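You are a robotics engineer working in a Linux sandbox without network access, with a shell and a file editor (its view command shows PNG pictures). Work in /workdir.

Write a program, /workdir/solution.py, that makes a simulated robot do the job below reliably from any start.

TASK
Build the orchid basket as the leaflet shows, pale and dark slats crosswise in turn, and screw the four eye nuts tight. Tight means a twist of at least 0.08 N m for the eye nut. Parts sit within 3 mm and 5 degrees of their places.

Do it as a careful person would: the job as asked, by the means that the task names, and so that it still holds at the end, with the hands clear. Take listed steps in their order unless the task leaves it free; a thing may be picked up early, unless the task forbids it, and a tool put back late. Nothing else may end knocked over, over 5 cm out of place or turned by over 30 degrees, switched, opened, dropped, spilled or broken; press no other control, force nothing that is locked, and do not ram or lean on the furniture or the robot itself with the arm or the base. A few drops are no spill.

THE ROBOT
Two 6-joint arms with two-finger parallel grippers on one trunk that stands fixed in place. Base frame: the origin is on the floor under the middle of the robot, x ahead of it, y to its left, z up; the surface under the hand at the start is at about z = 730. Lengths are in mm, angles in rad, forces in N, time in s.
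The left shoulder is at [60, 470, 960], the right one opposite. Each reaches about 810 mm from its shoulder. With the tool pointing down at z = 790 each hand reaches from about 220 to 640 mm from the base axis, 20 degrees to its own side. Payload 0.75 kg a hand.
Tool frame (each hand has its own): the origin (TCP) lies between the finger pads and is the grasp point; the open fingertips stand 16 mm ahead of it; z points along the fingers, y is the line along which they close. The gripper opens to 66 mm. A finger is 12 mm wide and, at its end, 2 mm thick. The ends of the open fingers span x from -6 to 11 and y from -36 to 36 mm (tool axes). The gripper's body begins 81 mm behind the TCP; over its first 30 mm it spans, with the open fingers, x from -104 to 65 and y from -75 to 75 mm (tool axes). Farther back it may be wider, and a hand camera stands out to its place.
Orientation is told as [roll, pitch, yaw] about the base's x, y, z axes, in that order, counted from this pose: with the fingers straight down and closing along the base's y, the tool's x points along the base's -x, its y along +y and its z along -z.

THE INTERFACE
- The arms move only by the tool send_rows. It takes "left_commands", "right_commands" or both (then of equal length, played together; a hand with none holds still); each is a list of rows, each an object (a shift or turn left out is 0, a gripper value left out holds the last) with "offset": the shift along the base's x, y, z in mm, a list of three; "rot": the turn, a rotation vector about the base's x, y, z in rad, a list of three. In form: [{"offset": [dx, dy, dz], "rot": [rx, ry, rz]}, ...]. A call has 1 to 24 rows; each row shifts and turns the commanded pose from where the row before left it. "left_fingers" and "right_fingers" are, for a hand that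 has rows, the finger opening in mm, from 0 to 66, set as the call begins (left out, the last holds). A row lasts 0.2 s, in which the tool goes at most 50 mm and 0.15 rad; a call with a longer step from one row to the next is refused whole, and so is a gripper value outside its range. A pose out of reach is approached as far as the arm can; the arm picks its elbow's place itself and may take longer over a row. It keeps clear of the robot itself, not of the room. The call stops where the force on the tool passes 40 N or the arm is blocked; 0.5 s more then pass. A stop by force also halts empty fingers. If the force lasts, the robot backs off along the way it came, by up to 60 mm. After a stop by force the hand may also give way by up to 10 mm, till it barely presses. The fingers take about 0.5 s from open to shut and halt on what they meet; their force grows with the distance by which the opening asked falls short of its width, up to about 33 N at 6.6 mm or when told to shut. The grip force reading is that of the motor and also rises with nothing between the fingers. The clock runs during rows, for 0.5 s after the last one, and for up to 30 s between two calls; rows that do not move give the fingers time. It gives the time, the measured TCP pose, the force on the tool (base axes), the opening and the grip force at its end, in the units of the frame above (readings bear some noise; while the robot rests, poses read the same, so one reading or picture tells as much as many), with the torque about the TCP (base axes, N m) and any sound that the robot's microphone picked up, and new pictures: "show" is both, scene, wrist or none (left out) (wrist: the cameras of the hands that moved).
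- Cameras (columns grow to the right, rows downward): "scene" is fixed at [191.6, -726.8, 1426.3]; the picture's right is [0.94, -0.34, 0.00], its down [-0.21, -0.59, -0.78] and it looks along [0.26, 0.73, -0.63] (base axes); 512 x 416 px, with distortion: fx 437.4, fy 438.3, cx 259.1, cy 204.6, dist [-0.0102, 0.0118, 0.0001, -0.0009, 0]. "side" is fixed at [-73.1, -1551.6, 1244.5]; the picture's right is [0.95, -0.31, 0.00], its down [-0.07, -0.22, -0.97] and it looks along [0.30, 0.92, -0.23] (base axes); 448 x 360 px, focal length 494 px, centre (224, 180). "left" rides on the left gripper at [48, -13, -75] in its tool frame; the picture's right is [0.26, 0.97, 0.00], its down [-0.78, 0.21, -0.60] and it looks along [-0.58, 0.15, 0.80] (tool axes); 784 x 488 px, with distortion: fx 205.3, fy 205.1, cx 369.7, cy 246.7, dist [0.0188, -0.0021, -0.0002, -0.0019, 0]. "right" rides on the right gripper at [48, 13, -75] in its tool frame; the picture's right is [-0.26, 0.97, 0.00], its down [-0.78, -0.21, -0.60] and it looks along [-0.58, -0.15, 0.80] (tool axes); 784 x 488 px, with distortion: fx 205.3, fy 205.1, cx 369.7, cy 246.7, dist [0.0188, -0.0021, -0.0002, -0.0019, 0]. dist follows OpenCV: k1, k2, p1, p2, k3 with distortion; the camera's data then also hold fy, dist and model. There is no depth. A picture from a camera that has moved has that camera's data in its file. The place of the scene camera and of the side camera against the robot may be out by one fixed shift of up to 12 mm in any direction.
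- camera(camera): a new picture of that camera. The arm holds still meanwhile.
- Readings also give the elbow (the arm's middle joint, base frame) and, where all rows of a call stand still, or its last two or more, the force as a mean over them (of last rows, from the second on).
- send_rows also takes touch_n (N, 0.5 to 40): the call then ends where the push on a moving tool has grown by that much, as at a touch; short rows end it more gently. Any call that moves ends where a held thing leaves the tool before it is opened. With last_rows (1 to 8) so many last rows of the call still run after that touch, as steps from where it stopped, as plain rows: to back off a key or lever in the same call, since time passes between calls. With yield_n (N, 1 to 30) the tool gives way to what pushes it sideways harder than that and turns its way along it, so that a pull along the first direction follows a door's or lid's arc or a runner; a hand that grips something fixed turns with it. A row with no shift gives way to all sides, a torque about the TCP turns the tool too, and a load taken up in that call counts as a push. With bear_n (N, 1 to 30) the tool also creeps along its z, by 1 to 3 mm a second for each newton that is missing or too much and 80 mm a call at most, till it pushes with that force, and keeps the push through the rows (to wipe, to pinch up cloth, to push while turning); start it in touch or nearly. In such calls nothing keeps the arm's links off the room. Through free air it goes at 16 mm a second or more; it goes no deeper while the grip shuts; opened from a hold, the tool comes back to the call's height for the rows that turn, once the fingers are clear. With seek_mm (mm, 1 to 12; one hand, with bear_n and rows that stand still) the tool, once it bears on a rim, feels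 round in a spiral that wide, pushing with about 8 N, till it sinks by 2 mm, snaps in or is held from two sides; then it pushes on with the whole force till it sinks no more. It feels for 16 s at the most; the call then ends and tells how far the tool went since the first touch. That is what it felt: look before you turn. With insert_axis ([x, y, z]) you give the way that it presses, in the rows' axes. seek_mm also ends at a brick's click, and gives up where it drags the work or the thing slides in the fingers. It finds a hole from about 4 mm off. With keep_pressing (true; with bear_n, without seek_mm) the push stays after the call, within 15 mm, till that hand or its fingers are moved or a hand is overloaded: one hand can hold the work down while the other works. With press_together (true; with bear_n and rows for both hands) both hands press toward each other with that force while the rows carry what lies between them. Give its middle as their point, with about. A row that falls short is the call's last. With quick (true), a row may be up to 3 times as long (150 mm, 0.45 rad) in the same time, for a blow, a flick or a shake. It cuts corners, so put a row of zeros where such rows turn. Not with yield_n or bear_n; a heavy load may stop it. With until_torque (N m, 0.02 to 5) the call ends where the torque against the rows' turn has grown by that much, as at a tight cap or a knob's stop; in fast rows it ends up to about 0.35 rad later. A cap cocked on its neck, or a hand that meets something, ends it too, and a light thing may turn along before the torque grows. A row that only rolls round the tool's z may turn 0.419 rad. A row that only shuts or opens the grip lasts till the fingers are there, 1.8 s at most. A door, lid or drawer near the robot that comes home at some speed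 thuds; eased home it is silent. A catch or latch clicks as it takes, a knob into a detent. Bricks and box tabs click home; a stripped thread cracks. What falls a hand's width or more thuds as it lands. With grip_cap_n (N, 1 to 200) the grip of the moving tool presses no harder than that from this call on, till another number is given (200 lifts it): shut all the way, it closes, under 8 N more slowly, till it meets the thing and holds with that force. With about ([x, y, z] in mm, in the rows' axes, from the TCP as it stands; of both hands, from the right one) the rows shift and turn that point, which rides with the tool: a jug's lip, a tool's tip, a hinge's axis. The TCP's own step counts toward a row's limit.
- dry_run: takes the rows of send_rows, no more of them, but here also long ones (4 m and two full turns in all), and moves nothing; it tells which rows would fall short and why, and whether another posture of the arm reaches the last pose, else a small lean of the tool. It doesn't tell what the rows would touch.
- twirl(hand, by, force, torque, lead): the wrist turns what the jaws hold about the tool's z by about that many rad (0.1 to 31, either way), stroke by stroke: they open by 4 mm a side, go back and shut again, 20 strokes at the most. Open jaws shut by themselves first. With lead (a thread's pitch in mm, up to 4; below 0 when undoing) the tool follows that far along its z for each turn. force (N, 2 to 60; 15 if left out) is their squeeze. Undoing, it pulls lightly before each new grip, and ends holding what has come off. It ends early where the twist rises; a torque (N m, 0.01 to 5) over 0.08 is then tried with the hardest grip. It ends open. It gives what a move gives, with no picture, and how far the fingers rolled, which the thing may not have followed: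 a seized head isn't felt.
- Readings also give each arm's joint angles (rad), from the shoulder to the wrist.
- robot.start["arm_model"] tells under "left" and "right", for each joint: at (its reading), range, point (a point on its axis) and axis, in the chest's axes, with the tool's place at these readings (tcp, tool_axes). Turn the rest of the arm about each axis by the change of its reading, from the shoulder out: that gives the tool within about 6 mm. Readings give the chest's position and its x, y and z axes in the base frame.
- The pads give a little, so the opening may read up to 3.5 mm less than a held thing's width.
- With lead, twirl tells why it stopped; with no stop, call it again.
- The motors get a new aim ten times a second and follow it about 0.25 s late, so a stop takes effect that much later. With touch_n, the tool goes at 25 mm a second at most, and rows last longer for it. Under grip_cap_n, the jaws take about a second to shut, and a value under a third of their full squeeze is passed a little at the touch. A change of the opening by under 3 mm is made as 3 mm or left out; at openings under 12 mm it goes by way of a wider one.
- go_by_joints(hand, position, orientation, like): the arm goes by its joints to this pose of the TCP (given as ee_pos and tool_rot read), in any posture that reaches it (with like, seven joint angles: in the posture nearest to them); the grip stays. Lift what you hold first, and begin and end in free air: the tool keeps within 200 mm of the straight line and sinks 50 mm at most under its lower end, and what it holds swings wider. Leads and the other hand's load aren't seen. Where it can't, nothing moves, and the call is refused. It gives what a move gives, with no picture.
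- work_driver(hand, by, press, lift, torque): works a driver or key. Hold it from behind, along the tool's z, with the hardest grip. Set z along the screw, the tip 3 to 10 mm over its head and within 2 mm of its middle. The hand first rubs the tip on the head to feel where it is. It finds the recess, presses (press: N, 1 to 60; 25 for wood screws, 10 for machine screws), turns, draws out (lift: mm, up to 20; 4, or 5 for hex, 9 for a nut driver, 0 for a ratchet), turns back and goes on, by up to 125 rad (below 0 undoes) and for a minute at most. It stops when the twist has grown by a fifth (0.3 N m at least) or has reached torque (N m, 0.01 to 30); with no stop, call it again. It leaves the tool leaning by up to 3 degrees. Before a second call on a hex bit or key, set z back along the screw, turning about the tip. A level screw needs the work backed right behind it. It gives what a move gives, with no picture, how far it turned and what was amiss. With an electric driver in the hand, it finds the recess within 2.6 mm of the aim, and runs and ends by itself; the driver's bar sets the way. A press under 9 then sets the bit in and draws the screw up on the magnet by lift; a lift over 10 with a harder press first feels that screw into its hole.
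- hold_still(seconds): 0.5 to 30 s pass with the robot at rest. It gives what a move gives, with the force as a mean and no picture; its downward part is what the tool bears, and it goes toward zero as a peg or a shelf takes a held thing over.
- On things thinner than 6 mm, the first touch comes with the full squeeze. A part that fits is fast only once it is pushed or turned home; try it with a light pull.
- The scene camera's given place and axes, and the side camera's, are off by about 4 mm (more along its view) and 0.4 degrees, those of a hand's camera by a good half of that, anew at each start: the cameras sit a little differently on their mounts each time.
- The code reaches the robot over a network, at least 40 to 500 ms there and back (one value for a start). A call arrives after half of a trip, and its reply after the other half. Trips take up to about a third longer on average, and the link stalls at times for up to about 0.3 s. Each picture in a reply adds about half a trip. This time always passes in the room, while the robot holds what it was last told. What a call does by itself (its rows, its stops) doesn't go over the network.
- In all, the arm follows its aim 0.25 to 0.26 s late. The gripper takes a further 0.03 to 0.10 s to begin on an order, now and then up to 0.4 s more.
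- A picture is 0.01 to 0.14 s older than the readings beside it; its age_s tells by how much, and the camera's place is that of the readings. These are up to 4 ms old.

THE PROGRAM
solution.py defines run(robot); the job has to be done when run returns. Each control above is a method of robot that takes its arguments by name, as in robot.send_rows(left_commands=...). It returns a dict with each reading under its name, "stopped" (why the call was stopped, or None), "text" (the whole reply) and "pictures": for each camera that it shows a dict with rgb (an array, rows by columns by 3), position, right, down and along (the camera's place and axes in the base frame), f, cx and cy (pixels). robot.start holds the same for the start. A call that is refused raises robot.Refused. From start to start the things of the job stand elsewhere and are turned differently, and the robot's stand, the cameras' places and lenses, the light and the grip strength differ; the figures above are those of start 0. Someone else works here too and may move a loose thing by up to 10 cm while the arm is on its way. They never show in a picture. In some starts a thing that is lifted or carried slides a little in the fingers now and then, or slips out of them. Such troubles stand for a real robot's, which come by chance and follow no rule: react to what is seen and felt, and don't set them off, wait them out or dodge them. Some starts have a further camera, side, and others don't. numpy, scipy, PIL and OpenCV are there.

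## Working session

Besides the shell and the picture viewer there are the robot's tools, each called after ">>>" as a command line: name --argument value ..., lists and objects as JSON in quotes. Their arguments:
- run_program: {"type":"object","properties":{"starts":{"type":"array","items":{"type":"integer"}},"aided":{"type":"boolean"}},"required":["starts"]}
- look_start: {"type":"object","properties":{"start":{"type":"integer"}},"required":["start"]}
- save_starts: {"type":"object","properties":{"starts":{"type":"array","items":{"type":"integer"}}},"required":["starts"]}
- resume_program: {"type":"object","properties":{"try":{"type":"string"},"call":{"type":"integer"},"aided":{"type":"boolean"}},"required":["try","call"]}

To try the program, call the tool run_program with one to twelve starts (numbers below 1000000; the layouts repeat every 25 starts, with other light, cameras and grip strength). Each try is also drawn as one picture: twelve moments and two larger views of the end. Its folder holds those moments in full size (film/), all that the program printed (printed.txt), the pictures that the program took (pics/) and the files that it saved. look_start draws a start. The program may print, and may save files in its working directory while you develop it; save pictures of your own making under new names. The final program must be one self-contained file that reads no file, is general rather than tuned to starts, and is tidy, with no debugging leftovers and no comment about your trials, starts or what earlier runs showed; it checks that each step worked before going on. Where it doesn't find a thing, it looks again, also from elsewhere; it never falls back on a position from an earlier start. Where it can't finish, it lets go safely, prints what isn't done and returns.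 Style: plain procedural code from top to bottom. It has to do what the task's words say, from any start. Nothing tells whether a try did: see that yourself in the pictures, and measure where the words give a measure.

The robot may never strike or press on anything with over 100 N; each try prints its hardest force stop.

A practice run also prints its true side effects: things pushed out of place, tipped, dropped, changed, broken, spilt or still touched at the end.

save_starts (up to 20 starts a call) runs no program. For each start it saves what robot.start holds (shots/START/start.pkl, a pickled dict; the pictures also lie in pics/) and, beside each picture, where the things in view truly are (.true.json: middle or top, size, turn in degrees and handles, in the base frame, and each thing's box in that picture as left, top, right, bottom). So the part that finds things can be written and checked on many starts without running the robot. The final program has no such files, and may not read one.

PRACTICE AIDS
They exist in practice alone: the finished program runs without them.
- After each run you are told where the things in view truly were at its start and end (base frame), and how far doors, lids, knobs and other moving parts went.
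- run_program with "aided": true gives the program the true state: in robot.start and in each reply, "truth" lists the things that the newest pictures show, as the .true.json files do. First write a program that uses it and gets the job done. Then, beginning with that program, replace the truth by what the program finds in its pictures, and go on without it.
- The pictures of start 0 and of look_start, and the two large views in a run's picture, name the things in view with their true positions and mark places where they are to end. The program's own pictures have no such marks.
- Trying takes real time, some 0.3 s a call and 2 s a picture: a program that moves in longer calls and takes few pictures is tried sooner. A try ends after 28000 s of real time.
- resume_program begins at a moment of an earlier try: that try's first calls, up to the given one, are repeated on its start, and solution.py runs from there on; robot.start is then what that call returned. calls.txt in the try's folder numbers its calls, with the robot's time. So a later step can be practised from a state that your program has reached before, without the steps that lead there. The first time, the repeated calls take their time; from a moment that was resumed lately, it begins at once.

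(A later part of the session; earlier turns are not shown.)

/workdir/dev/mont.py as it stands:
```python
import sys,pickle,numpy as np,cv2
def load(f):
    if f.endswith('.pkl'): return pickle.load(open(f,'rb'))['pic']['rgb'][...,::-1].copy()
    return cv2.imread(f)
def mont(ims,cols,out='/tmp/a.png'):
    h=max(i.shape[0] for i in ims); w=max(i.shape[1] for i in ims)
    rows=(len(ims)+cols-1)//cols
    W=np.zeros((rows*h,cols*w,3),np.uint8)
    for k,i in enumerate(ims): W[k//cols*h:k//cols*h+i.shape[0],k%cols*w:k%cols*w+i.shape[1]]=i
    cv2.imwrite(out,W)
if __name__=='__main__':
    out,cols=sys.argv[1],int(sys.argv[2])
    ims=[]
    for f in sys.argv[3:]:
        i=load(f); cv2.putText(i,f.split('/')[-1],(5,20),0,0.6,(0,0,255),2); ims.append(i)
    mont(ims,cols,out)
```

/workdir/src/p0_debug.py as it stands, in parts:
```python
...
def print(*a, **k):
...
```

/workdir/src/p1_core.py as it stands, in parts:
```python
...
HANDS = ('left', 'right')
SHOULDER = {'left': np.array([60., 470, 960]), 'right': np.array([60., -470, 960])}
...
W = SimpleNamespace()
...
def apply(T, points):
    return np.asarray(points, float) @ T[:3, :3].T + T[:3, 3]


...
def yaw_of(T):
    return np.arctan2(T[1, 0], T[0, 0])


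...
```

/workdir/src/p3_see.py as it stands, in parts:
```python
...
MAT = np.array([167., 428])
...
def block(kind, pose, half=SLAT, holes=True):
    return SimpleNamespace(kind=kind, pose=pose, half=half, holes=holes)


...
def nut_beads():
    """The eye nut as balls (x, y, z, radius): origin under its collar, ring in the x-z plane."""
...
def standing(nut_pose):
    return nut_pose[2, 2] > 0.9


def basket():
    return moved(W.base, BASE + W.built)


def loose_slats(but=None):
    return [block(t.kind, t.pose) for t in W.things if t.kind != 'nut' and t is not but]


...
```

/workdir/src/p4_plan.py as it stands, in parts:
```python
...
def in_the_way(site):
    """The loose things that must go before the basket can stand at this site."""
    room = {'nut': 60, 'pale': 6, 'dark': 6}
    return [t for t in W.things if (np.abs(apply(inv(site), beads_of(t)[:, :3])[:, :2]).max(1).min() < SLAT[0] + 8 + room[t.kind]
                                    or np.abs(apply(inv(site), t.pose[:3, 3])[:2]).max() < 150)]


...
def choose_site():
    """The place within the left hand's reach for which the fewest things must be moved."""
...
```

```bash
cd /workdir && cat src/p4_plan.py src/p6_job.py src/p0_debug.py dev/build.py
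```

```text
# ---------------------------------------------------------------- keeping clear

BODY = np.array([[-29., -79, -129, 29, 79, -77], [-108, -26, -154, -16, 26, -81], [16, -32, -104, 71, 32, -64],
                 [-45, -45, -250, 45, 45, -125]])
FINGER = np.array([[-3., 0, 10, 9, 4.6, 16], [-4, 0, 4, 11, 6.2, 10], [-8, 0, -20, 20, 12.7, 4], [-12, 0, -81, 22, 29, -20]])
EXTENT = {'pale': np.r_[-SLAT, SLAT], 'dark': np.r_[-SLAT, SLAT], 'base': np.array([-90., -80, 0, 90, 80, 14]),
          'nut': np.array([-13.4, -8.1, 0, 13.4, 8.1, 34.4])}
ROBOT_EDGE = np.array([[165, y, z, 12] for y in range(-600, 601, 20) for z in (770, 805, 842)]
                      + [[120, side * y, z, 45] for side in (-1, 1) for y in (420, 470, 520) for z in (890, 940)], float)
SLAT_BEADS = np.array([[x, 0, 1, 8] for x in np.linspace(-84, 84, 29)])
ROD_BEADS = np.array([[x, y, z, 2.5] for x, y, _ in RODS for z in np.arange(ROD_TOP - 2.5, 14, -8)])


def placed(T, beads):
    return np.c_[apply(T, beads[:, :3]), beads[:, 3]]


def beads_of(thing):
    return placed(thing.pose, nut_beads()[::3] if thing.kind == 'nut' else SLAT_BEADS)


def basket_beads(pose, built):
    nuts = [placed(shift(*RODS[n][:2], ROD_TOP), np.array([[0., 0, z, 14] for z in (5, 21)])) for n in W.nuts]
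    return placed(pose, np.concatenate([ROD_BEADS] + nuts + [placed(b.pose, SLAT_BEADS) for b in BASE[:2] + built]))


def obstacles(*but):
    """Everything that a hand must miss, as balls (x, y, z, radius)."""
    parts = [beads_of(t) for t in W.things if not any(t is other for other in but)]
    if not any(other.kind == 'base' for other in but):
        parts.append(basket_beads(W.base, W.built))
    return np.concatenate(parts + [ROBOT_EDGE])


def corners(T, boxes):
    picks = np.array([[i, j, k] for i in (0, 3) for j in (1, 4) for k in (2, 5)])
    return apply(T, boxes[:, picks].reshape(-1, 3))


def gap_to(T, boxes, beads):
    points = apply(inv(T), beads[:, :3])[:, None]
    outside = np.maximum(np.maximum(boxes[:, :3] - points, points - boxes[:, 3:]), 0)
    return (np.sqrt((outside ** 2).sum(2).min(1)) - beads[:, 3]).min(initial=99)


def is_clear(hand, T, width, beads, spare=0.):
    """Tells whether the hand can stand at T: in reach, off the mat, off these balls and within the workplace."""
    if not reachable(hand, T, spare):
        return False
    x, y, z = apply(inv(W.mat), corners(T, BODY)).T
    if z.min() < 2 or (x - 0.35 * z).max() > MAT[0] + 40 or np.abs(y).max() > MAT[1] + 125:
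        return False
    finger = FINGER + np.array([0, 1, 0, 0, 1, 0]) * width / 2
    boxes = np.concatenate([BODY, finger, finger[:, [0, 4, 2, 3, 1, 5]] * [1, -1, 1, 1, -1, 1]])
    return gap_to(T, boxes, beads[norm(beads[:, :3] - T[:3, 3] + 80 * T[:3, 2]) < 210]) > 1.5 + spare / 2


def can_work(hand, T, width, beads, spare=0.):
    """Tells whether the hand can come straight down to T."""
    return all(is_clear(hand, shift(z=z) @ T, width, beads, spare) for z in (0, 18, 45))


def raised(hand, T, z, upright=False):
    """The pose lifted to this height and drawn toward the shoulder as far as need be."""
    T = shift(z=max(0, z - T[2, 3])) @ T
    if upright:
        T[:3, :3] = Rotation.align_vectors([[0, 0, -1]], [T[:3, 2]])[0].as_matrix() @ T[:3, :3]
    inward = (SHOULDER[hand] - T[:3, 3]) * [1, 1, 0]
    steps = [shift(*inward / norm(inward) * step) @ T for step in range(0, 200, 10)]
    return next((step for step in steps if reachable(hand, step)), T)


def way_to(hand, start, end, width, beads, load=None):
    """Poses that lead from start to end over all obstacles, as low as can be; load is a kind and its pose in the tool."""
    def passable(T):
        if not is_clear(hand, T, width, beads, -2):
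            return False
        return not load or (corners(T @ load[1], EXTENT[load[0]][None])[:, 2].min() > MAT_Z + 8
                            and gap_to(T @ load[1], EXTENT[load[0]][None], beads) > 6)

    for z in (max(start[2, 3], end[2, 3]), 850, 900, 930, 960):
        for upright in (False, True):
            poses = [raised(hand, T, z, flag) for T, flag in ((start, False), (start, upright), (end, upright), (end, False))]
            poses = [T for T, before in zip(poses + [end], [start] + poses) if not np.allclose(T, before)]
            path = [T for a, b in zip([start] + poses, poses) for T in between(hand, a, b, 14)]
            if all(passable(T) for T in path if min(norm(T[:3, 3] - start[:3, 3]), norm(T[:3, 3] - end[:3, 3])) > 6):
                return poses or [end]
    return None


# ---------------------------------------------------------------- choosing grasps and places

SLAT_GRIP = shift(-27, 0, 11) @ DOWN
NUT_GRIP = shift(3, 0, 28) @ DOWN
TURN_UP = ((-0.68, 0.93), (0.78, -0.8))


def pinch(thing, point, yaw, lean, roll, size, width, lowest):
    """A grasp with the pads on this point of the thing and the lowest fingertip at this height."""
    T = rot(z=yaw) @ rot(x=roll) @ rot(y=-lean) @ DOWN
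    pad, point = np.array([3 + 3 * np.sin(lean), 0, 16]), apply(thing.pose, point)
    tips = apply(T, [[x, y, 16] - pad for x in (-3, 9) for y in (-width / 2, width / 2)])
    pad[2] -= (point[2] + tips[:, 2].min() - lowest) / -T[2, 2]
    T[:3, 3] = point - T[:3, :3] @ pad
    return SimpleNamespace(tool=inv(thing.pose) @ T, size=size, width=width, lean=lean)


def grip_at(G, size, width):
    return SimpleNamespace(tool=G, size=size, width=width, lean=0.)


def working_grasps(thing):
    """The grasps with which a thing can be fitted, or a lying nut be stood up."""
    if thing.kind != 'nut':
        return [grip_at(rot(z=flip) @ shift(x=along) @ SLAT_GRIP, 16, width)
                for width in (30, 24) for along in (0, -8, 6) for flip in (0, np.pi)]
    if standing(thing.pose):
        return [grip_at(rot(z=flip) @ NUT_GRIP, 5.8, 24) for flip in (0, np.pi)]
    yaw = np.arctan2(thing.pose[1, 2], thing.pose[0, 2])
    return [pinch(thing, [0, 0, RING_CENTRE], yaw + np.pi * (lean > 0), lean, 0, 26.8, 40, MAT_Z - 0.5) for lean, _ in TURN_UP]


def carrying_grasps(thing):
    """All grasps by which a thing can be moved, the plainest first."""
    T, leans, flips = thing.pose, (0, -0.3, 0.3, -0.55, 0.55, -0.75, 0.75), (0, np.pi)
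    if thing.kind == 'base':
        ways = [(abs(lean) + abs(turn), (rod + [0, 0, ROD_TOP - 16], yaw_of(T) + np.arctan2(rod[0], -rod[1]) + turn + flip, lean, 0, 5, 24,
                                        MAT_Z + ROD_TOP - 30)) for rod in RODS for turn in (0, -0.8, 0.8, 1.57) for lean in leans[:5] for flip in flips]
    elif thing.kind != 'nut':
        ways = [(abs(lean) + 2 * abs(roll) + abs(x) / 150 - width / 60, ([x, 0, 0], yaw_of(T) + flip, lean, roll, 16, width, MAT_Z + 2 - 6 * abs(roll)))
                for x in (0, -27, 27, -55, 55) for lean in leans for roll in (0, -0.3, 0.3) for flip in flips for width in (30, 23)]
    elif standing(T):
        ways = [(abs(lean) + turn, ([0, 0, RING_CENTRE], yaw_of(T) + turn + flip, lean, 0, size, size + 16, MAT_Z + 12))
                for turn, size in ((0, 5.8), (np.pi / 2, 26.8)) for lean in leans for flip in flips]
    else:
        yaw = np.arctan2(T[1, 2], T[0, 2])
        ways = [(abs(lean) + abs(turn) / 3 - room / 40, ([0, 0, along], yaw + turn + flip, lean, 0, size, size + room, MAT_Z - 0.5))
                for turn, along, size in ((0, 21, 26.8), (-0.4, 21, 26.8), (0.4, 21, 26.8), (np.pi / 2, 16.5, 34.4))
                for lean in leans for flip in flips for room in (14, 8)]
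    return [pinch(thing, *way) for _, way in sorted(ways, key=lambda way: way[0])]


def usable(hand, pose, grasps, beads, spare=0.):
    return (grasp for grasp in grasps if can_work(hand, pose @ grasp.tool, grasp.width, beads, spare))


def free_places(thing, beads, yaws):
    """Poses on the mat, with room around them and off the building site, the nearest first."""
    x, y, yaw = (a.ravel() for a in np.meshgrid(np.arange(10 - MAT[0], MAT[0], 12), np.arange(10 - MAT[1], MAT[1], 12), yaws))
    own = np.r_[apply(inv(W.mat), thing.pose[:3, 3])[:2], yaws[0]] + np.outer(np.arange(-72, 73, 6), [np.cos(yaws[0]), np.sin(yaws[0]), 0])
    x, y, yaw = np.c_[np.array([x, y, yaw]), own.T]
    tilt = lying(0, 0, thing.pose[2, 3] - MAT_Z, -yaws[0]) @ inv(W.mat) @ thing.pose
    tilt[:2, 3] = 0
    tilt[2, 3] = thing.pose[2, 3] - MAT_Z
    marks = apply(tilt, [[0, 0, 3], [-8, 0, 21], [8, 0, 21], [0, 0, 29]] if thing.kind == 'nut' else SLAT_BEADS[::2, :3])
    c, s = np.cos(yaw)[:, None], np.sin(yaw)[:, None]
    spots = np.stack([x[:, None] + c * marks[:, 0] - s * marks[:, 1], y[:, None] + s * marks[:, 0] + c * marks[:, 1]], -1)
    borne = spots if thing.kind == 'nut' else spots[:, 3:-3]
    good = (np.abs(borne) < MAT - (22 if thing.kind == 'nut' else 12)).all((1, 2))
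    spots = apply(W.mat, np.dstack([spots, np.zeros(spots.shape[:2])]))
    good &= np.abs(apply(inv(W.site), spots)[..., :2]).max(2).min(1) > SLAT[0] + 14
    good &= np.abs(apply(inv(W.base), spots)[..., :2]).max(2).min(1) > SLAT[0] + 14
    good[good] = cKDTree(beads[:, :2]).query(spots[good][..., :2])[0].min(1) > 31
    order = np.argsort(norm(spots.mean(1) - thing.pose[:3, 3]) + 20 * np.abs(wrap(yaw - yaws[0])))
    return [W.mat @ lying(x[n], y[n], 0, yaw[n]) @ tilt for n in order if good[n]]


def heading(thing):
    way = thing.pose[:, 2] if thing.kind == 'nut' and not standing(thing.pose) else thing.pose[:, 0]
    return np.arctan2(way[1], way[0]) - yaw_of(W.mat)


def plan_move(thing, goals=('work', 'hand', 'any')):
    """A hand, a grasp and a new place: at best one from which the left hand can use the thing."""
    beads = obstacles(thing)
    later = np.concatenate([beads, basket_beads(W.site, sum(LAYERS, []))])
    grasps = carrying_grasps(thing)
    holds = [(hand, grasp) for hand in HANDS for grasp in islice(usable(hand, thing.pose, grasps, beads), 10)]
    places = free_places(thing, beads, np.r_[heading(thing), np.arange(8) * np.pi / 4]) if holds else []
    for goal in goals:
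        takers, next_grasps = {'work': (HANDS[:1], working_grasps(thing)[:2]), 'hand': (HANDS, grasps[:2]), 'any': (HANDS, grasps[:40])}[goal]
        for place in places:
            fitting = [(hand, grasp) for hand, grasp in holds if reachable(hand, place @ grasp.tool, 2)]
            if fitting and any(next(usable(hand, place, next_grasps, later, 5), None) for hand in takers):
                for hand, grasp in fitting:
                    if can_work(hand, place @ grasp.tool, grasp.width, beads, 2):
                        return hand, grasp, place
    return None


def plan_standing(nut, held, lean):
    """Where the left hand, at this lean, can set a nut that it holds so on its collar."""
    beads, upright = obstacles(nut), SimpleNamespace(kind='nut', pose=shift(*nut.pose[:2, 3], MAT_Z))
    balls = placed(hand_pose(0, 0, 0, 0, lean) @ held, nut_beads())
    foot, drop = (hand_pose(0, 0, 0, 0, lean) @ held)[:2, 3], (balls[:, 2] - balls[:, 3]).min()
    for place in free_places(upright, beads, np.arange(12) * np.pi / 6):
        T = place @ hand_pose(*-foot, -drop, 0, lean)
        stood = place @ rot(z=np.pi / 2)
        if (reachable('left', T, 12) and can_work('left', T, 44, beads, 3)
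                and next(usable('left', stood, working_grasps(upright), beads, 6), None)):
            return T, stood
    return None


def in_the_way(site):
    """The loose things that must go before the basket can stand at this site."""
    room = {'nut': 60, 'pale': 6, 'dark': 6}
    return [t for t in W.things if (np.abs(apply(inv(site), beads_of(t)[:, :3])[:, :2]).max(1).min() < SLAT[0] + 8 + room[t.kind]
                                    or np.abs(apply(inv(site), t.pose[:3, 3])[:2]).max() < 150)]


def is_workable(site, spare=0.):
    rods = apply(site, RODS)
    distances = norm(rods[:, :2] - SHOULDER['left'][:2])
    return (distances.max() < 560 - 3 * spare and distances.min() > 215 + 3 * spare and rods[:, 0].min() > 205 + spare
            and (np.abs(apply(inv(W.mat), rods)[:, :2]) < MAT + 3 - spare).all())


def choose_site():
    """The place within the left hand's reach for which the fewest things must be moved."""
    sites = [W.mat @ lying(x, y, 0, yaw) for x in np.arange(82 - MAT[0], MAT[0], 10) for y in np.arange(0, MAT[1], 10)
             for yaw in (0, np.pi / 2)]
    sites = [site for site in sites if is_workable(site, 6)]
    if not sites:
        raise Trouble('the mat has no place within reach')
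    return min(sites, key=lambda site: len(in_the_way(site)) + abs(norm(site[:2, 3] - SHOULDER['left'][:2]) - 380) / 150
               + site[0, 3] / 300 + max(0, 270 - site[1, 3]) / 50)


# ---------------------------------------------------------------- the job

SURVEY = ((330, 420, 960, 0.0, 0.0), (490, 400, 930, 0.2, 0.25), (420, 330, 900, 1.3, -0.3), (400, 260, 970, -1.7, 0.1),
          (480, 170, 960, -0.3, 0.3), (400, 60, 960, -0.9, 0.15), (300, 110, 990, 0.1, -0.1))
PARKED = (270, 440, 980, 0.0, 0.0)


def mirrored(hand, x, y, z, yaw, lean):
    side = 1 if hand == 'left' else -1
    return hand_pose(x, side * y, z, side * yaw, lean)


def park(hand):
    here = tool(hand)
    go(hand, shift(z=max(0, 930 - here[2, 3])) @ here, mirrored(hand, *PARKED), fingers=66)


def begin(robot):
    W.robot, W.reply = robot, robot.start
    W.calls = W.shots = 0  #D
    W.errors = {hand: np.zeros(15) for hand in HANDS}
    W.cast = {hand: (0, 0) for hand in HANDS}
    W.command = {hand: read_pose(hand) for hand in HANDS}
    W.lag = {hand: np.zeros(6) for hand in HANDS}
    W.trim = {hand: np.zeros(6) for hand in HANDS}
    W.built = []
    for hand in HANDS:
        hop(hand, inverse(hand, shift(z=10) @ read_pose(hand)))


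def survey():
    views = []
    park('left')
    for hand in HANDS[::-1]:
        views += [look(hand, mirrored(hand, *place)) for place in SURVEY[::-1]]
        park(hand)
    return views
import pickle as _pk, time as _time, builtins as _bi
_log = []


def print(*a, **k):
    if not hasattr(W, 'robot'):
        return None if getattr(W, 'quiet', 0) else _bi.print(*a, **k)
    if not _log:
        _log.append(open('log.txt', 'w'))
    _bi.print(*a, file=_log[0], flush=True)
    if isinstance(a[0], str) and a[0].startswith(('Not done', 'Done')):
        _bi.print(*a)


def keep(hand, tag=''):
    W.shots += 1
    picture = dict(W.reply['pictures'][hand])
    picture['rgb'] = cv2.imencode('.png', np.ascontiguousarray(picture['rgb']))[1]
    _pk.dump(dict(h=hand, pic=picture, st={k: v for k, v in W.reply.items() if k not in ('pictures', 'text')},
                  errors=W.errors, call=W.calls, state={k: v for k, v in vars(W).items() if k not in ('robot', 'reply', 'errors', 'quiet', 'cloud')}), open('v%03d.pkl' % W.shots, 'wb'))
    print('[v%03d call %d t=%.0f cpu=%.0f]' % (W.shots, W.calls, W.reply['time_s'], _time.process_time()))
import glob,sys,re
extra=[a for a in sys.argv[1:] if a!='final']
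fs=sorted(glob.glob('/workdir/src/p[1-9]*.py'))
s=''.join(open(f).read() for f in fs)
if 'final' in sys.argv:
    s=''.join(l for l in s.splitlines(True) if not l.rstrip().endswith('#D'))
else:
    s+='\n\n'+open('/workdir/src/p0_debug.py').read()+'\nnp.set_printoptions(precision=2, suppress=True, linewidth=200)\n'
for f in extra: s+='\n\n'+open(f).read()
compile(s,'solution.py','exec')
open('/workdir/solution.py','w').write(s)
print(len(s.splitlines()),'lines')
```

```bash
cd /workdir && cat dev/env.py dev/top.py dev/state.py dev/ex.py dev/e3.py dev/e4.py dev/e5.py; cat dev/s9.py | cut -c1-400; ls states runs; ls start0/pics
```

```text
import glob,pickle,json,time,sys,os
for _f in sorted(glob.glob('/workdir/src/p*.py')): exec(compile(open(_f).read(),_f,'exec'))
np.set_printoptions(precision=2,suppress=True,linewidth=200)
sys.path.insert(0,'/workdir/dev')
from mont import mont
def reset():
    W.errors={h:np.zeros(15) for h in HANDS}; W.cast={h:(0,0) for h in HANDS}
reset()
def oldview(f):
    d=pickle.load(open(f,"rb")); W.reply=d['st']; return make_view(d['h'],d['pic'],read_joints(d['h']))
def bgr(v): return np.clip(v.image[...,::-1],0,255).astype(np.uint8).copy()
def newview(f,cal=False):
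    d=pickle.load(open(f,"rb")); W.reply=d['st']; d['pic']['rgb']=cv2.imdecode(d['pic']['rgb'],1)
    if cal: W.errors=d['errors']
    for k,v in d.get('state',{}).items(): setattr(W,k,v)
    v=make_view(d['h'],d['pic'],read_joints(d['h'])); v.st=d['st']; return v
def surveyviews(run,n=14):
    reset(); 
    if os.path.exists(run+'/err.pkl'): W.errors=pickle.load(open(run+'/err.pkl','rb'))
    else: W.errors=pickle.load(open(sorted(glob.glob(run+'/v*.pkl'))[n],'rb'))['errors']
    return [newview(f) for f in sorted(glob.glob(run+'/v*.pkl'))[:n]]
def draw(v,blocks=(),others=(),nuts=(),k=2):
    im=cv2.resize(bgr(v),None,fx=k,fy=k,interpolation=cv2.INTER_CUBIC)
    f=lambda p:(int((p[0]+.5)*k),int((p[1]+.5)*k))
    if blocks:
        e=visible_edges(v,list(blocks),list(others))
        if len(e.points):
            q,o,th,off=seek_edges(v,e,np.eye(4),2)
            for p,t,d in zip(project(v,e.points),th,off): cv2.circle(im,f(p),1,(0,255,0) if t and abs(d)<.5 else (0,255,255) if t and abs(d)<1 else (0,0,255),-1)
    for T in nuts:
        b=nut_beads()
        for p in project(v,apply(T,b[:,:3])): cv2.circle(im,f(p),1,(255,0,0),-1)
    return im
def topdraw(s=0.42,extra=()):
    im=np.full((int(600*s),int(1120*s),3),235,np.uint8)
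    f=lambda p:np.c_[(620-np.atleast_2d(p)[:,1])*s,(740-np.atleast_2d(p)[:,0])*s].round().astype(np.int32)
    def box(b,c):
        cv2.fillPoly(im,[f(apply(b.pose,np.array([[-1,-1,0],[1,-1,0],[1,1,0],[-1,1,0]])*b.half))],c)
    box(W.mat,(200,190,160))
    col={'pale':(130,200,240),'dark':(40,50,110)}
    for b in basket()+loose_slats(): box(b,col[b.kind])
    for t in W.things:
        if t.kind=='nut':
            for p in f(apply(t.pose,nut_beads()[:,:3])): cv2.circle(im,tuple(map(int,p)),1,(0,0,255) if standing(t.pose) else (0,140,0),-1)
    for h in HANDS: cv2.circle(im,tuple(map(int,f(SHOULDER[h])[0])),int(578*s),(120,120,120),1)
    cv2.line(im,(0,int(560*s)),(2000,int(560*s)),(0,0,0),1)
    return im
def load(n):
    vars(W).update(pickle.load(open('/workdir/states/%d.pkl'%n,'rb'))); W.built=[]
# writes a literal state for experiments:  python3 dev/state.py RUN > file
exec(open('/workdir/dev/env.py').read())
import io,contextlib
vs=surveyviews(sys.argv[1]); W.built=[]
with contextlib.redirect_stdout(io.StringIO()): find_basket(vs); find_things(vs); find_mat(vs)
print('def preload():\n    import pickle\n    vars(W).update(pickle.loads(%r))'%pickle.dumps({k:getattr(W,k) for k in('errors','cast','base','things','mat')}))
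def F(h): return np.array(W.reply[h+'_force']),np.array(W.reply[h+'_torque']),W.reply[h+'_grip_width'],W.reply[h+'_finger_force']
def rel(A,B): D=inv(B)@A; return np.r_[D[:3,3],turn_of(D)*1000]
def tr(tag):
    for t in W.reply.get('truth') or []:
        if 'nut' in t['name'] or 'base' in t['name']: print('   truth',tag,{k:v for k,v in t.items() if k!='box'})
def F(h): return np.array(W.reply[h+'_force']),np.array(W.reply[h+'_torque']),W.reply[h+'_grip_width'],W.reply[h+'_finger_force']
def rel(A,B): D=inv(B)@A; return np.r_[D[:3,3],turn_of(D)*1000]
def run(robot):
    begin(robot); preload(); h='left'; park('right')
    t=min(W.things,key=lambda t:norm(t.pose[:2,3]-[470,176]))
    G=shift(-27,0,11)@DOWN
    v=look(h,shift(z=135)@t.pose@G,fingers=30)
    T,met,d=fit_blocks([v],t.pose,[block('pale',shift())],basket()+loose_slats(t)); print('slat',rel(T,t.pose),met,d); t.pose=T
    go(h,shift(z=20)@T@G); settle(h,shift(z=16)@T@G,1.0); step_to(h,T@G); print('down',rel(tool(h),T@G),F(h))
    set_fingers(h,0); print('closed',rel(tool(h),T@G),F(h))
    held=inv(tool(h))@T
    v=look(h,shift(z=35)@T@G); print(F(h))
    A,met,d=fit_blocks([v],tool(h)@held,[block('pale',shift())],basket()+loose_slats(t),np.array([3,3,3,.005,.05,.02])); print('in hand',rel(A,tool(h)@held),met,d)
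    held=inv(tool(h))@A; W.things=[u for u in W.things if u is not t]; print('held',rel(held,inv(G)))
    go(h,shift(z=135)@T@G)
    wall=lambda z:W.base@lying(72,0,z,-np.pi/2)
    print(wall(0))
    for off in [(0,0),(0,1),(0,-1.5),(1.5,0),(0,2),(-2,0),(0,-2.5),(0,0)]:
        v=look(h,shift(0,-22,0)@wall(150)@inv(held))
        A,met,d=fit_blocks([v],tool(h)@held,[block('pale',shift())],basket()+loose_slats(),np.array([3,1,3,.003,.05,.01]),(5,3,2,2)); print('in hand',rel(A,tool(h)@held),met,d)
        held=inv(tool(h))@A
        B,met,d=fit_blocks([v],W.base,BASE,loose_slats()+[block('pale',A)]); print('base',rel(B,W.base),met,d); W.base=B
        S=lambda z:shift(*off,0)@wall(z)@inv(held)
        settle(h,S(119+7+4),0.4,apply(held,[[-72,0,0],[72,0,0]]))
        step_to(h,S(119+7-3)); print('OFF',off,'down',apply(inv(wall(126))@tool(h)@held,[[-72,0,0],[72,0,0]]).ravel(),F(h))
        step_to(h,S(119+7-9)); print('OFF',off,'down',apply(inv(wall(126))@tool(h)@held,[[-72,0,0],[72,0,0]]).ravel(),F(h))
        v=look(h)
        A,met,d=fit_blocks([v],tool(h)@held,[block('pale',shift())],basket()+loose_slats(),np.array([3,1,3,.003,.05,.01]),(5,3,2,2)); print('in hand',rel(A,tool(h)@held),met,d)
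        B,met,d=fit_blocks([v],W.base,BASE,loose_slats()+[block('pale',A)]); print('base',rel(B,W.base),met,d)
        if off==(0,0) and W.shots>5: break
        go(h,S(150))
    for z in (100,80,60,45,35,25):
        go(h,S(z),touch_n=12); print(z,apply(inv(wall(z))@tool(h)@held,[[-72,0,0],[72,0,0]]).ravel(),F(h))
        if W.reply['stopped']: break
    look(h); set_fingers(h,30); look(h); look(h,S(160))
def F(h): return np.array(W.reply[h+'_force']),np.array(W.reply[h+'_torque']),W.reply[h+'_grip_width'],W.reply[h+'_finger_force']
def rel(A,B): D=inv(B)@A; return np.r_[D[:3,3],turn_of(D)*1000]
def tr(tag):
    for t in W.reply.get('truth') or []:
        if 'nut' in t['name'] or 'base' in t['name']: print('   truth',tag,{k:v for k,v in t.items() if k!='box'})
def nutgrasp(N,along,lean,cx,flip=0):
    c=apply(N,[0,0,along]); psi=np.arctan2(N[1,2],N[0,2])
    T=hand_pose(0,0,0,psi+flip,lean)
    low=min(apply(T,[[-3,0,16],[9,0,16]])[:,2]-apply(T,[cx,0,16])[2])
    d=(c[2]-MAT_Z+0.3+low)/np.cos(lean)
    T[:3,3]=c-T[:3,:3]@[cx,0,16-d]
    return T
def see_nut(h,t,*poses,**o):
    v=look(h,*poses,**o); tr('see')
    N,met=find_nut([v],*apply(t.pose,[0,0,18])[:2],basket()+loose_slats()); print('nut',N[:3,3],N[:3,2],met,'moved',N[:3,3]-t.pose[:3,3]); t.pose=N; return N
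def in_hand(h,held,*poses,spread=np.array([3,3,3,.3,.3,.3])):
    v=look(h,*poses); tr('held'); T=tool(h)@held
    N,met=fit_nut([nut_patch(v,T,[])],T,spread); print('in hand',rel(inv(tool(h))@N,held),met,F(h)); return inv(tool(h))@N,v
def run(robot):
    begin(robot); preload(); h='left'; park('right')
    nuts=[min(W.things,key=lambda t:norm(t.pose[:2,3]-p)) for p in ([284,183],[292,415])]
    t=nuts[0]
    N=see_nut(h,t,shift(z=120)@nutgrasp(t.pose,21,0,3),fingers=42)
    G=nutgrasp(N,21,0,3); go(h,shift(z=25)@G); settle(h,shift(z=18)@G,0.7); step_to(h,G); print('down',rel(tool(h),G),F(h))
    send(h,[W.command[h]]*10,fingers=0,grip_cap_n=1); print('light',F(h))
    held=inv(tool(h))@N; step_to(h,shift(z=35)@G); send(h,[W.command[h]]*10); in_hand(h,held)
    step_to(h,shift(z=1)@G); set_fingers(h,42,grip_cap_n=200); go(h,shift(z=100)@G)
    for t,along,cx,yaw,l2 in ((nuts[0],21,1,0.6,.96),(nuts[1],5,2,-2.1,.84)):
        N=see_nut(h,t,shift(z=170)@nutgrasp(t.pose,21,0,3),fingers=42)
        G=nutgrasp(N,along,-.65,cx)
        N=see_nut(h,t,shift(z=50)@G); G=nutgrasp(N,along,-.65,cx)
        settle(h,shift(z=18)@G,0.7); step_to(h,G); print('down',rel(tool(h),G),F(h))
        set_fingers(h,0); print('closed',rel(tool(h),G),F(h)); held=inv(tool(h))@N
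        held,v=in_hand(h,held,shift(z=50)@G)
        c=apply(N,[0,0,21]); S=hand_pose(c[0],c[1],0,yaw,l2); Nn=S@held
        print('tilt',np.degrees(np.arccos(Nn[2,2])))
        b=nut_beads(); S[2,3]=MAT_Z-(apply(Nn,b[:,:3])[:,2]-b[:,3]).min(); print(S[:3,3])
        go(h,hand_pose(c[0],c[1],930,np.arctan2(N[1,2],N[0,2])),hand_pose(c[0],c[1],930,yaw,0),shift(z=60)@S)
        held,v=in_hand(h,held)
        settle(h,shift(z=10)@S,1.0); step_to(h,shift(z=-.5)@S); print('stand',rel(tool(h),S),F(h)); in_hand(h,held)
        set_fingers(h,50); look(h); tr('rel'); t.pose=S@held
        go(h,shift(z=60)@S@shift(z=-20)); go(h,hand_pose(c[0],c[1],930,yaw,0))
        N=see_nut(h,t,hand_pose(*t.pose[:2,3],850,0))
    rod=min(apply(W.base,RODS),key=lambda p:norm(p-SHOULDER[h]))
    for t in nuts:
        if standing(t.pose): break
    else: return
    yaw=wrap(yaw_of(t.pose)+.5,np.pi)-.5
    N=see_nut(h,t,hand_pose(*t.pose[:2,3],810,yaw),fingers=24)
    yaw=wrap(yaw_of(N)+.5,np.pi)-.5; N=lying(*N[:3,3],yaw)
    G=N@shift(z=12+16)@DOWN@shift(x=-3)
    settle(h,shift(z=12)@G,0.5); step_to(h,G); print('down',rel(tool(h),G),F(h))
    set_fingers(h,0); print('closed',rel(tool(h),G),F(h)); held=inv(tool(h))@N
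    held,v=in_hand(h,held,shift(z=150)@G,spread=np.array([2,2,2,.05,.05,.05]))
    print('held',rel(held,inv(shift(z=28)@DOWN@shift(x=-3))))
    on=lambda z,a:lying(rod[0],rod[1],MAT_Z+119+z,a)@inv(held)
    go(h,on(25,1.0)); v=look(h,shift(y=20)@on(25,1.0))
    W.base,met,d=fit_blocks([v],W.base,BASE,loose_slats()); print('base',W.base[:3,3],met)
    rod=min(apply(W.base,RODS),key=lambda p:norm(p-SHOULDER[h]))
    settle(h,on(4,1.0),0.4,[held[:3,3]]); look(h)
    step_to(h,on(-2,1.0)); print('on',apply(inv(lying(*rod[:2],858,0))@tool(h)@held,[0,0,0]),F(h)); look(h); tr('on')
    for k in range(1,9):
        go(h,on(-2-.1*k,1.0-k*np.pi/8),rest=0); print('turn',k,apply(inv(lying(*rod[:2],858,0))@tool(h)@held,[0,0,0]),F(h))
    look(h); tr('turned'); set_fingers(h,40); look(h); tr('open'); look(h,on(40,1.0)); tr('up')
def probe(h,T0,step,n=23):
    last=W.command[h]
    rows=[{'offset':(T0[:3,3]-last[:3,3]).tolist(),'rot':turn_of(T0@inv(last)).tolist()}]+[{'offset':list(step)}]*n
    r=W.robot.dry_run(left_commands=rows); print('PROBE',T0[:3,3],T0[:3,0],T0[:3,2],step,r['text'][:700])
def run(robot):
    begin(robot); preload(); h='left'; park('right'); go(h,hand_pose(350,200,930))
    for y in (50,250):
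        for z in (757,800,870,940):
            probe(h,hand_pose(300,y,z,0),(-10,0,0))
    for z in (757,870): probe(h,hand_pose(300,200,z,-1.57),(-10,0,0))
    probe(h,hand_pose(380,200,765,.6,.96),(-10,0,0))
    probe(h,hand_pose(300,400,757,0),(-10,0,0))
    probe(h,hand_pose(300,400,870,0),(-10,0,0))
    rods=apply(W.base,RODS); rod=min(rods,key=lambda p:norm(p-SHOULDER[h]))
    a=np.arctan2(*(W.base[:2,3]-rod[:2])[::-1])+np.pi/2; a=wrap(a+.8,np.pi)-.8
    G=hand_pose(rod[0],rod[1],MAT_Z+119-14,a)@shift(x=-3); print(joints_for(h,G))
    v=look(h,shift(z=60)@G,fingers=24); tr('0')
    B,met,d=fit_blocks([v],W.base,BASE,loose_slats()); print('base',rel(B,W.base),met); G=B@inv(W.base)@G; W.base=B
    settle(h,shift(z=10)@G,0.7); step_to(h,G); set_fingers(h,0); print(F(h)); held=inv(tool(h))@W.base
    v=look(h,shift(z=40)@G,speed=15); tr('lifted'); print(F(h),rel(tool(h),shift(z=40)@G))
    B,met,d=fit_blocks([v],tool(h)@held,BASE,loose_slats(),np.array([5,5,5,.05,.05,.05]),(12,8,5,3,2,2)); print('base',rel(B,tool(h)@held),met)
    goal=lying(292,300,MAT_Z,yaw_of(W.base)+np.pi/2); E=goal@inv(held); print(joints_for(h,E))
    if not reachable(h,E): goal=goal@rot(z=np.pi); E=goal@inv(held); print(joints_for(h,E))
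    v=look(h,shift(z=40)@E,speed=20); tr('carried'); print(F(h),rel(tool(h),shift(z=40)@E))
    B,met,d=fit_blocks([v],tool(h)@held,BASE,loose_slats(),np.array([5,5,5,.05,.05,.05]),(12,8,5,3,2,2)); print('base',rel(B,tool(h)@held),met)
    go(h,E,speed=10); print(F(h),rel(tool(h),E)); set_fingers(h,30)
    v=look(h,shift(z=70)@E); tr('put')
    B,met,d=fit_blocks([v],goal,BASE,loose_slats()); print('base',rel(B,goal),met)
    park(h)
def preload():
    import pickle
    vars(W).update(pickle.loads(b'\x80\x04\x95\x02\x12\x00\x00\x00\x00\x00\x00}\x94(\x8c\x06errors\x94}\x94(\x8c\x04left\x94\x8c\x16numpy._core.multiarray\x94\x8c\x0c_reconstruct\x94\x93\x94\x8c\x05numpy\x94\x8c\x07ndarray\x94\x93\x94K\x00\x85\x94C\x01b\x94\x87\x94R\x94(K\x01K\x0f\x85\x94h\x07\x8c\x05dtype\x94\x93\x94\x8c\x02f8\x94\x89\x88\x87\x94R\x94(K\x03\x8c\x01<\x94NNNJ\xff\xff\xff\xffJ\xff\x
runs:
003_start0
004_start0
005_start2
005_start27
006_start4
007_start4
008_start0
008_start20
008_start3
008_start9
009_start0
010_start9
011_start9
012_start9
013_start9
014_start1
014_start10
014_start11
014_start12
014_start13
014_start14
014_start2
014_start4
014_start5
014_start6
014_start7
014_start8
015_start15
015_start16
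015_start17
015_start18
015_start19
015_start21
015_start22
015_start23
015_start24

states:
0.pkl
1.pkl
10.pkl
11.pkl
12.pkl
13.pkl
14.pkl
15.pkl
16.pkl
17.pkl
18.pkl
19.pkl
2.pkl
20.pkl
21.pkl
22.pkl
23.pkl
24.pkl
3.pkl
4.pkl
5.pkl
6.pkl
7.pkl
8.pkl
9.pkl
000_left.json
000_left.png
000_right.json
000_right.png
000_scene.json
000_scene.png
000_side.json
000_side.png
```

View /workdir/start0/pics/000_scene.png

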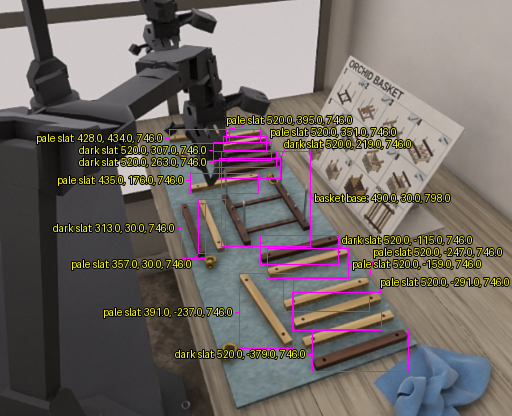

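```bash
cd /workdir && cat > dev/top.py <<'EOF'
def topdraw(s=0.42,extra=()):
    im=np.full((int(600*s),int(1120*s),3),235,np.uint8)
    f=lambda p:np.c_[(620-np.atleast_2d(p)[:,1])*s,(740-np.atleast_2d(p)[:,0])*s].round().astype(np.int32)
    sq=np.array([[-1,-1,0],[1,-1,0],[1,1,0],[-1,1,0]])
    def box(b,c):
        cv2.fillPoly(im,[f(apply(b.pose,sq*b.half))],c)
    box(block('m',W.mat,np.r_[MAT,0]),(200,190,160))
    col={'pale':(130,200,240),'dark':(40,50,110)}
    for b in basket()+loose_slats(): box(b,col[b.kind])
    if getattr(W,'site',None) is not None: cv2.polylines(im,[f(apply(W.site,sq*90))],True,(0,0,255))
    for t in W.things:
        if t.kind=='nut':
            for p in f(apply(t.pose,nut_beads()[:,:3])): cv2.circle(im,tuple(map(int,p)),1,(0,0,255) if standing(t.pose) else (0,140,0),-1)
    for h in HANDS: cv2.circle(im,tuple(map(int,f(SHOULDER[h])[0])),int(578*s),(120,120,120),1)
    cv2.line(im,(0,int(560*s)),(2000,int(560*s)),(0,0,0),1)
    return im
def load(n):
    vars(W).update(pickle.load(open('/workdir/states/%d.pkl'%n,'rb'))); W.built=[]; W.nuts=[]; W.site=None
EOF
cat > /tmp/t1.py <<'EOF'
exec(open('/workdir/dev/env.py').read()); exec(open('/workdir/dev/top.py').read())
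ims=[]
for n in range(25):
    load(n); 
    if not isinstance(W.mat,np.ndarray): print('old mat',n); continue
    t0=time.time(); W.site=choose_site(); print(n,W.base[:2,3],W.mat[:2,3],W.site[:2,3],round(yaw_of(W.site),2),[t.kind for t in in_the_way(W.site)],round(time.time()-t0,1))
    im=topdraw(0.3); cv2.putText(im,str(n),(5,20),0,0.6,(0,0,0),2); ims.append(im)
cv2.imwrite('/tmp/a.png',np.vstack([np.hstack((ims+[ims[0]*0]*5)[i:i+4]) for i in range(0,len(ims),4)]))
EOF
python3 /tmp/t1.py
```

```text
0 [495.71  34.79] [458.75  32.67] [371.04 371.98] 0.01 ['pale', 'pale', 'pale', 'dark', 'nut'] 0.3
1 [540.02  78.69] [503.31  75.99] [419.67 416.32] -0.0 ['pale', 'pale', 'pale', 'dark', 'nut'] 0.3
2 [489.47  35.86] [452.61  35.43] [364.61 284.4 ] 0.01 ['pale', 'dark', 'dark', 'dark', 'nut', 'nut'] 0.4
3 [499.79  33.22] [455.12  28.18] [371.48 368.52] -0.0 ['pale', 'pale', 'pale', 'dark', 'nut'] 0.3
4 [390.04  26.42] [355.36  27.74] [424.43 366.93] -0.01 ['pale', 'pale', 'pale', 'dark', 'dark', 'nut'] 0.5
5 [533.23  35.71] [495.74  34.97] [408.02 374.28] 0.01 ['pale', 'pale', 'pale', 'dark', 'nut'] 0.2
6 [440.72  81.48] [405.68  80.62] [320.48 130.28] 0.0 ['pale', 'dark'] 0.6
7 [487.14  84.38] [450.35  82.61] [363.84 271.92] 0.01 ['pale', 'dark', 'dark', 'dark', 'nut'] 0.5
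8 [491.3   26.06] [453.1   25.19] [369.47 365.53] -0.0 ['pale', 'pale', 'pale', 'dark', 'nut'] 0.3
9 [439.85  30.78] [403.88  30.62] [328.04 240.31] 0.0 ['pale', 'dark', 'dark', 'dark', 'nut'] 0.5
10 [478.    34.29] [450.  29.] [365. 329.] 0.0 ['pale', 'pale', 'dark', 'dark', 'nut', 'nut'] 0.4
11 [495.9   76.42] [459.3   74.16] [375.66 414.5 ] -0.0 ['pale', 'pale', 'pale', 'dark', 'nut'] 0.4
12 [495.91 126.53] [459.51 126.16] [375.27 316.5 ] -0.0 ['pale', 'dark', 'dark', 'dark'] 0.5
13 [496.47  28.26] [459.11  27.16] [374.95 237.5 ] -0.0 ['pale', 'dark', 'dark', 'dark', 'nut'] 0.3
14 [435.46  81.72] [399.68  80.6 ] [314.16 210.26] 0.0 ['pale', 'pale', 'dark', 'dark', 'nut'] 0.5
15 [549.77  94.04] [509.69  79.04] [423.33 418.7 ] 0.0 ['pale', 'pale', 'pale', 'dark', 'nut', 'nut'] 0.2
16 [486.74 131.5 ] [449.97 130.6 ] [364.41 199.92] 0.01 ['pale', 'pale', 'dark'] 0.6
17 [437.09  28.3 ] [402.  27.] [427. 377.] 0.0 ['pale', 'pale', 'pale', 'dark', 'dark'] 0.5
18 [439.16  73.66] [402.92  74.17] [482.11 423.25] -0.01 ['pale', 'pale', 'pale', 'dark', 'dark'] 0.6
19 [491.97  28.88] [454.  29.] [369. 239.] 0.0 ['pale', 'dark', 'dark', 'dark', 'nut'] 0.3
20 [488.    35.42] [450.53  33.21] [361.38 291.82] 0.02 ['pale', 'dark', 'dark', 'nut', 'nut'] 0.4
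21 [544.8   32.39] [506.88  31.03] [430.48 380.72] 0.0 ['pale', 'pale', 'pale', 'dark', 'nut'] 0.2
22 [542.5   80.58] [504.69  79.02] [418.65 338.68] 0.0 ['pale', 'dark', 'dark', 'dark', 'nut', 'nut'] 0.3
23 [487.09  29.67] [450.  29.] [365. 379.] 0.0 ['pale', 'pale', 'pale', 'dark'] 0.3
24 [493.49  21.36] [456.39  20.7 ] [376.84 362.02] -0.02 ['pale', 'pale', 'pale', 'dark', 'nut'] 0.3
```

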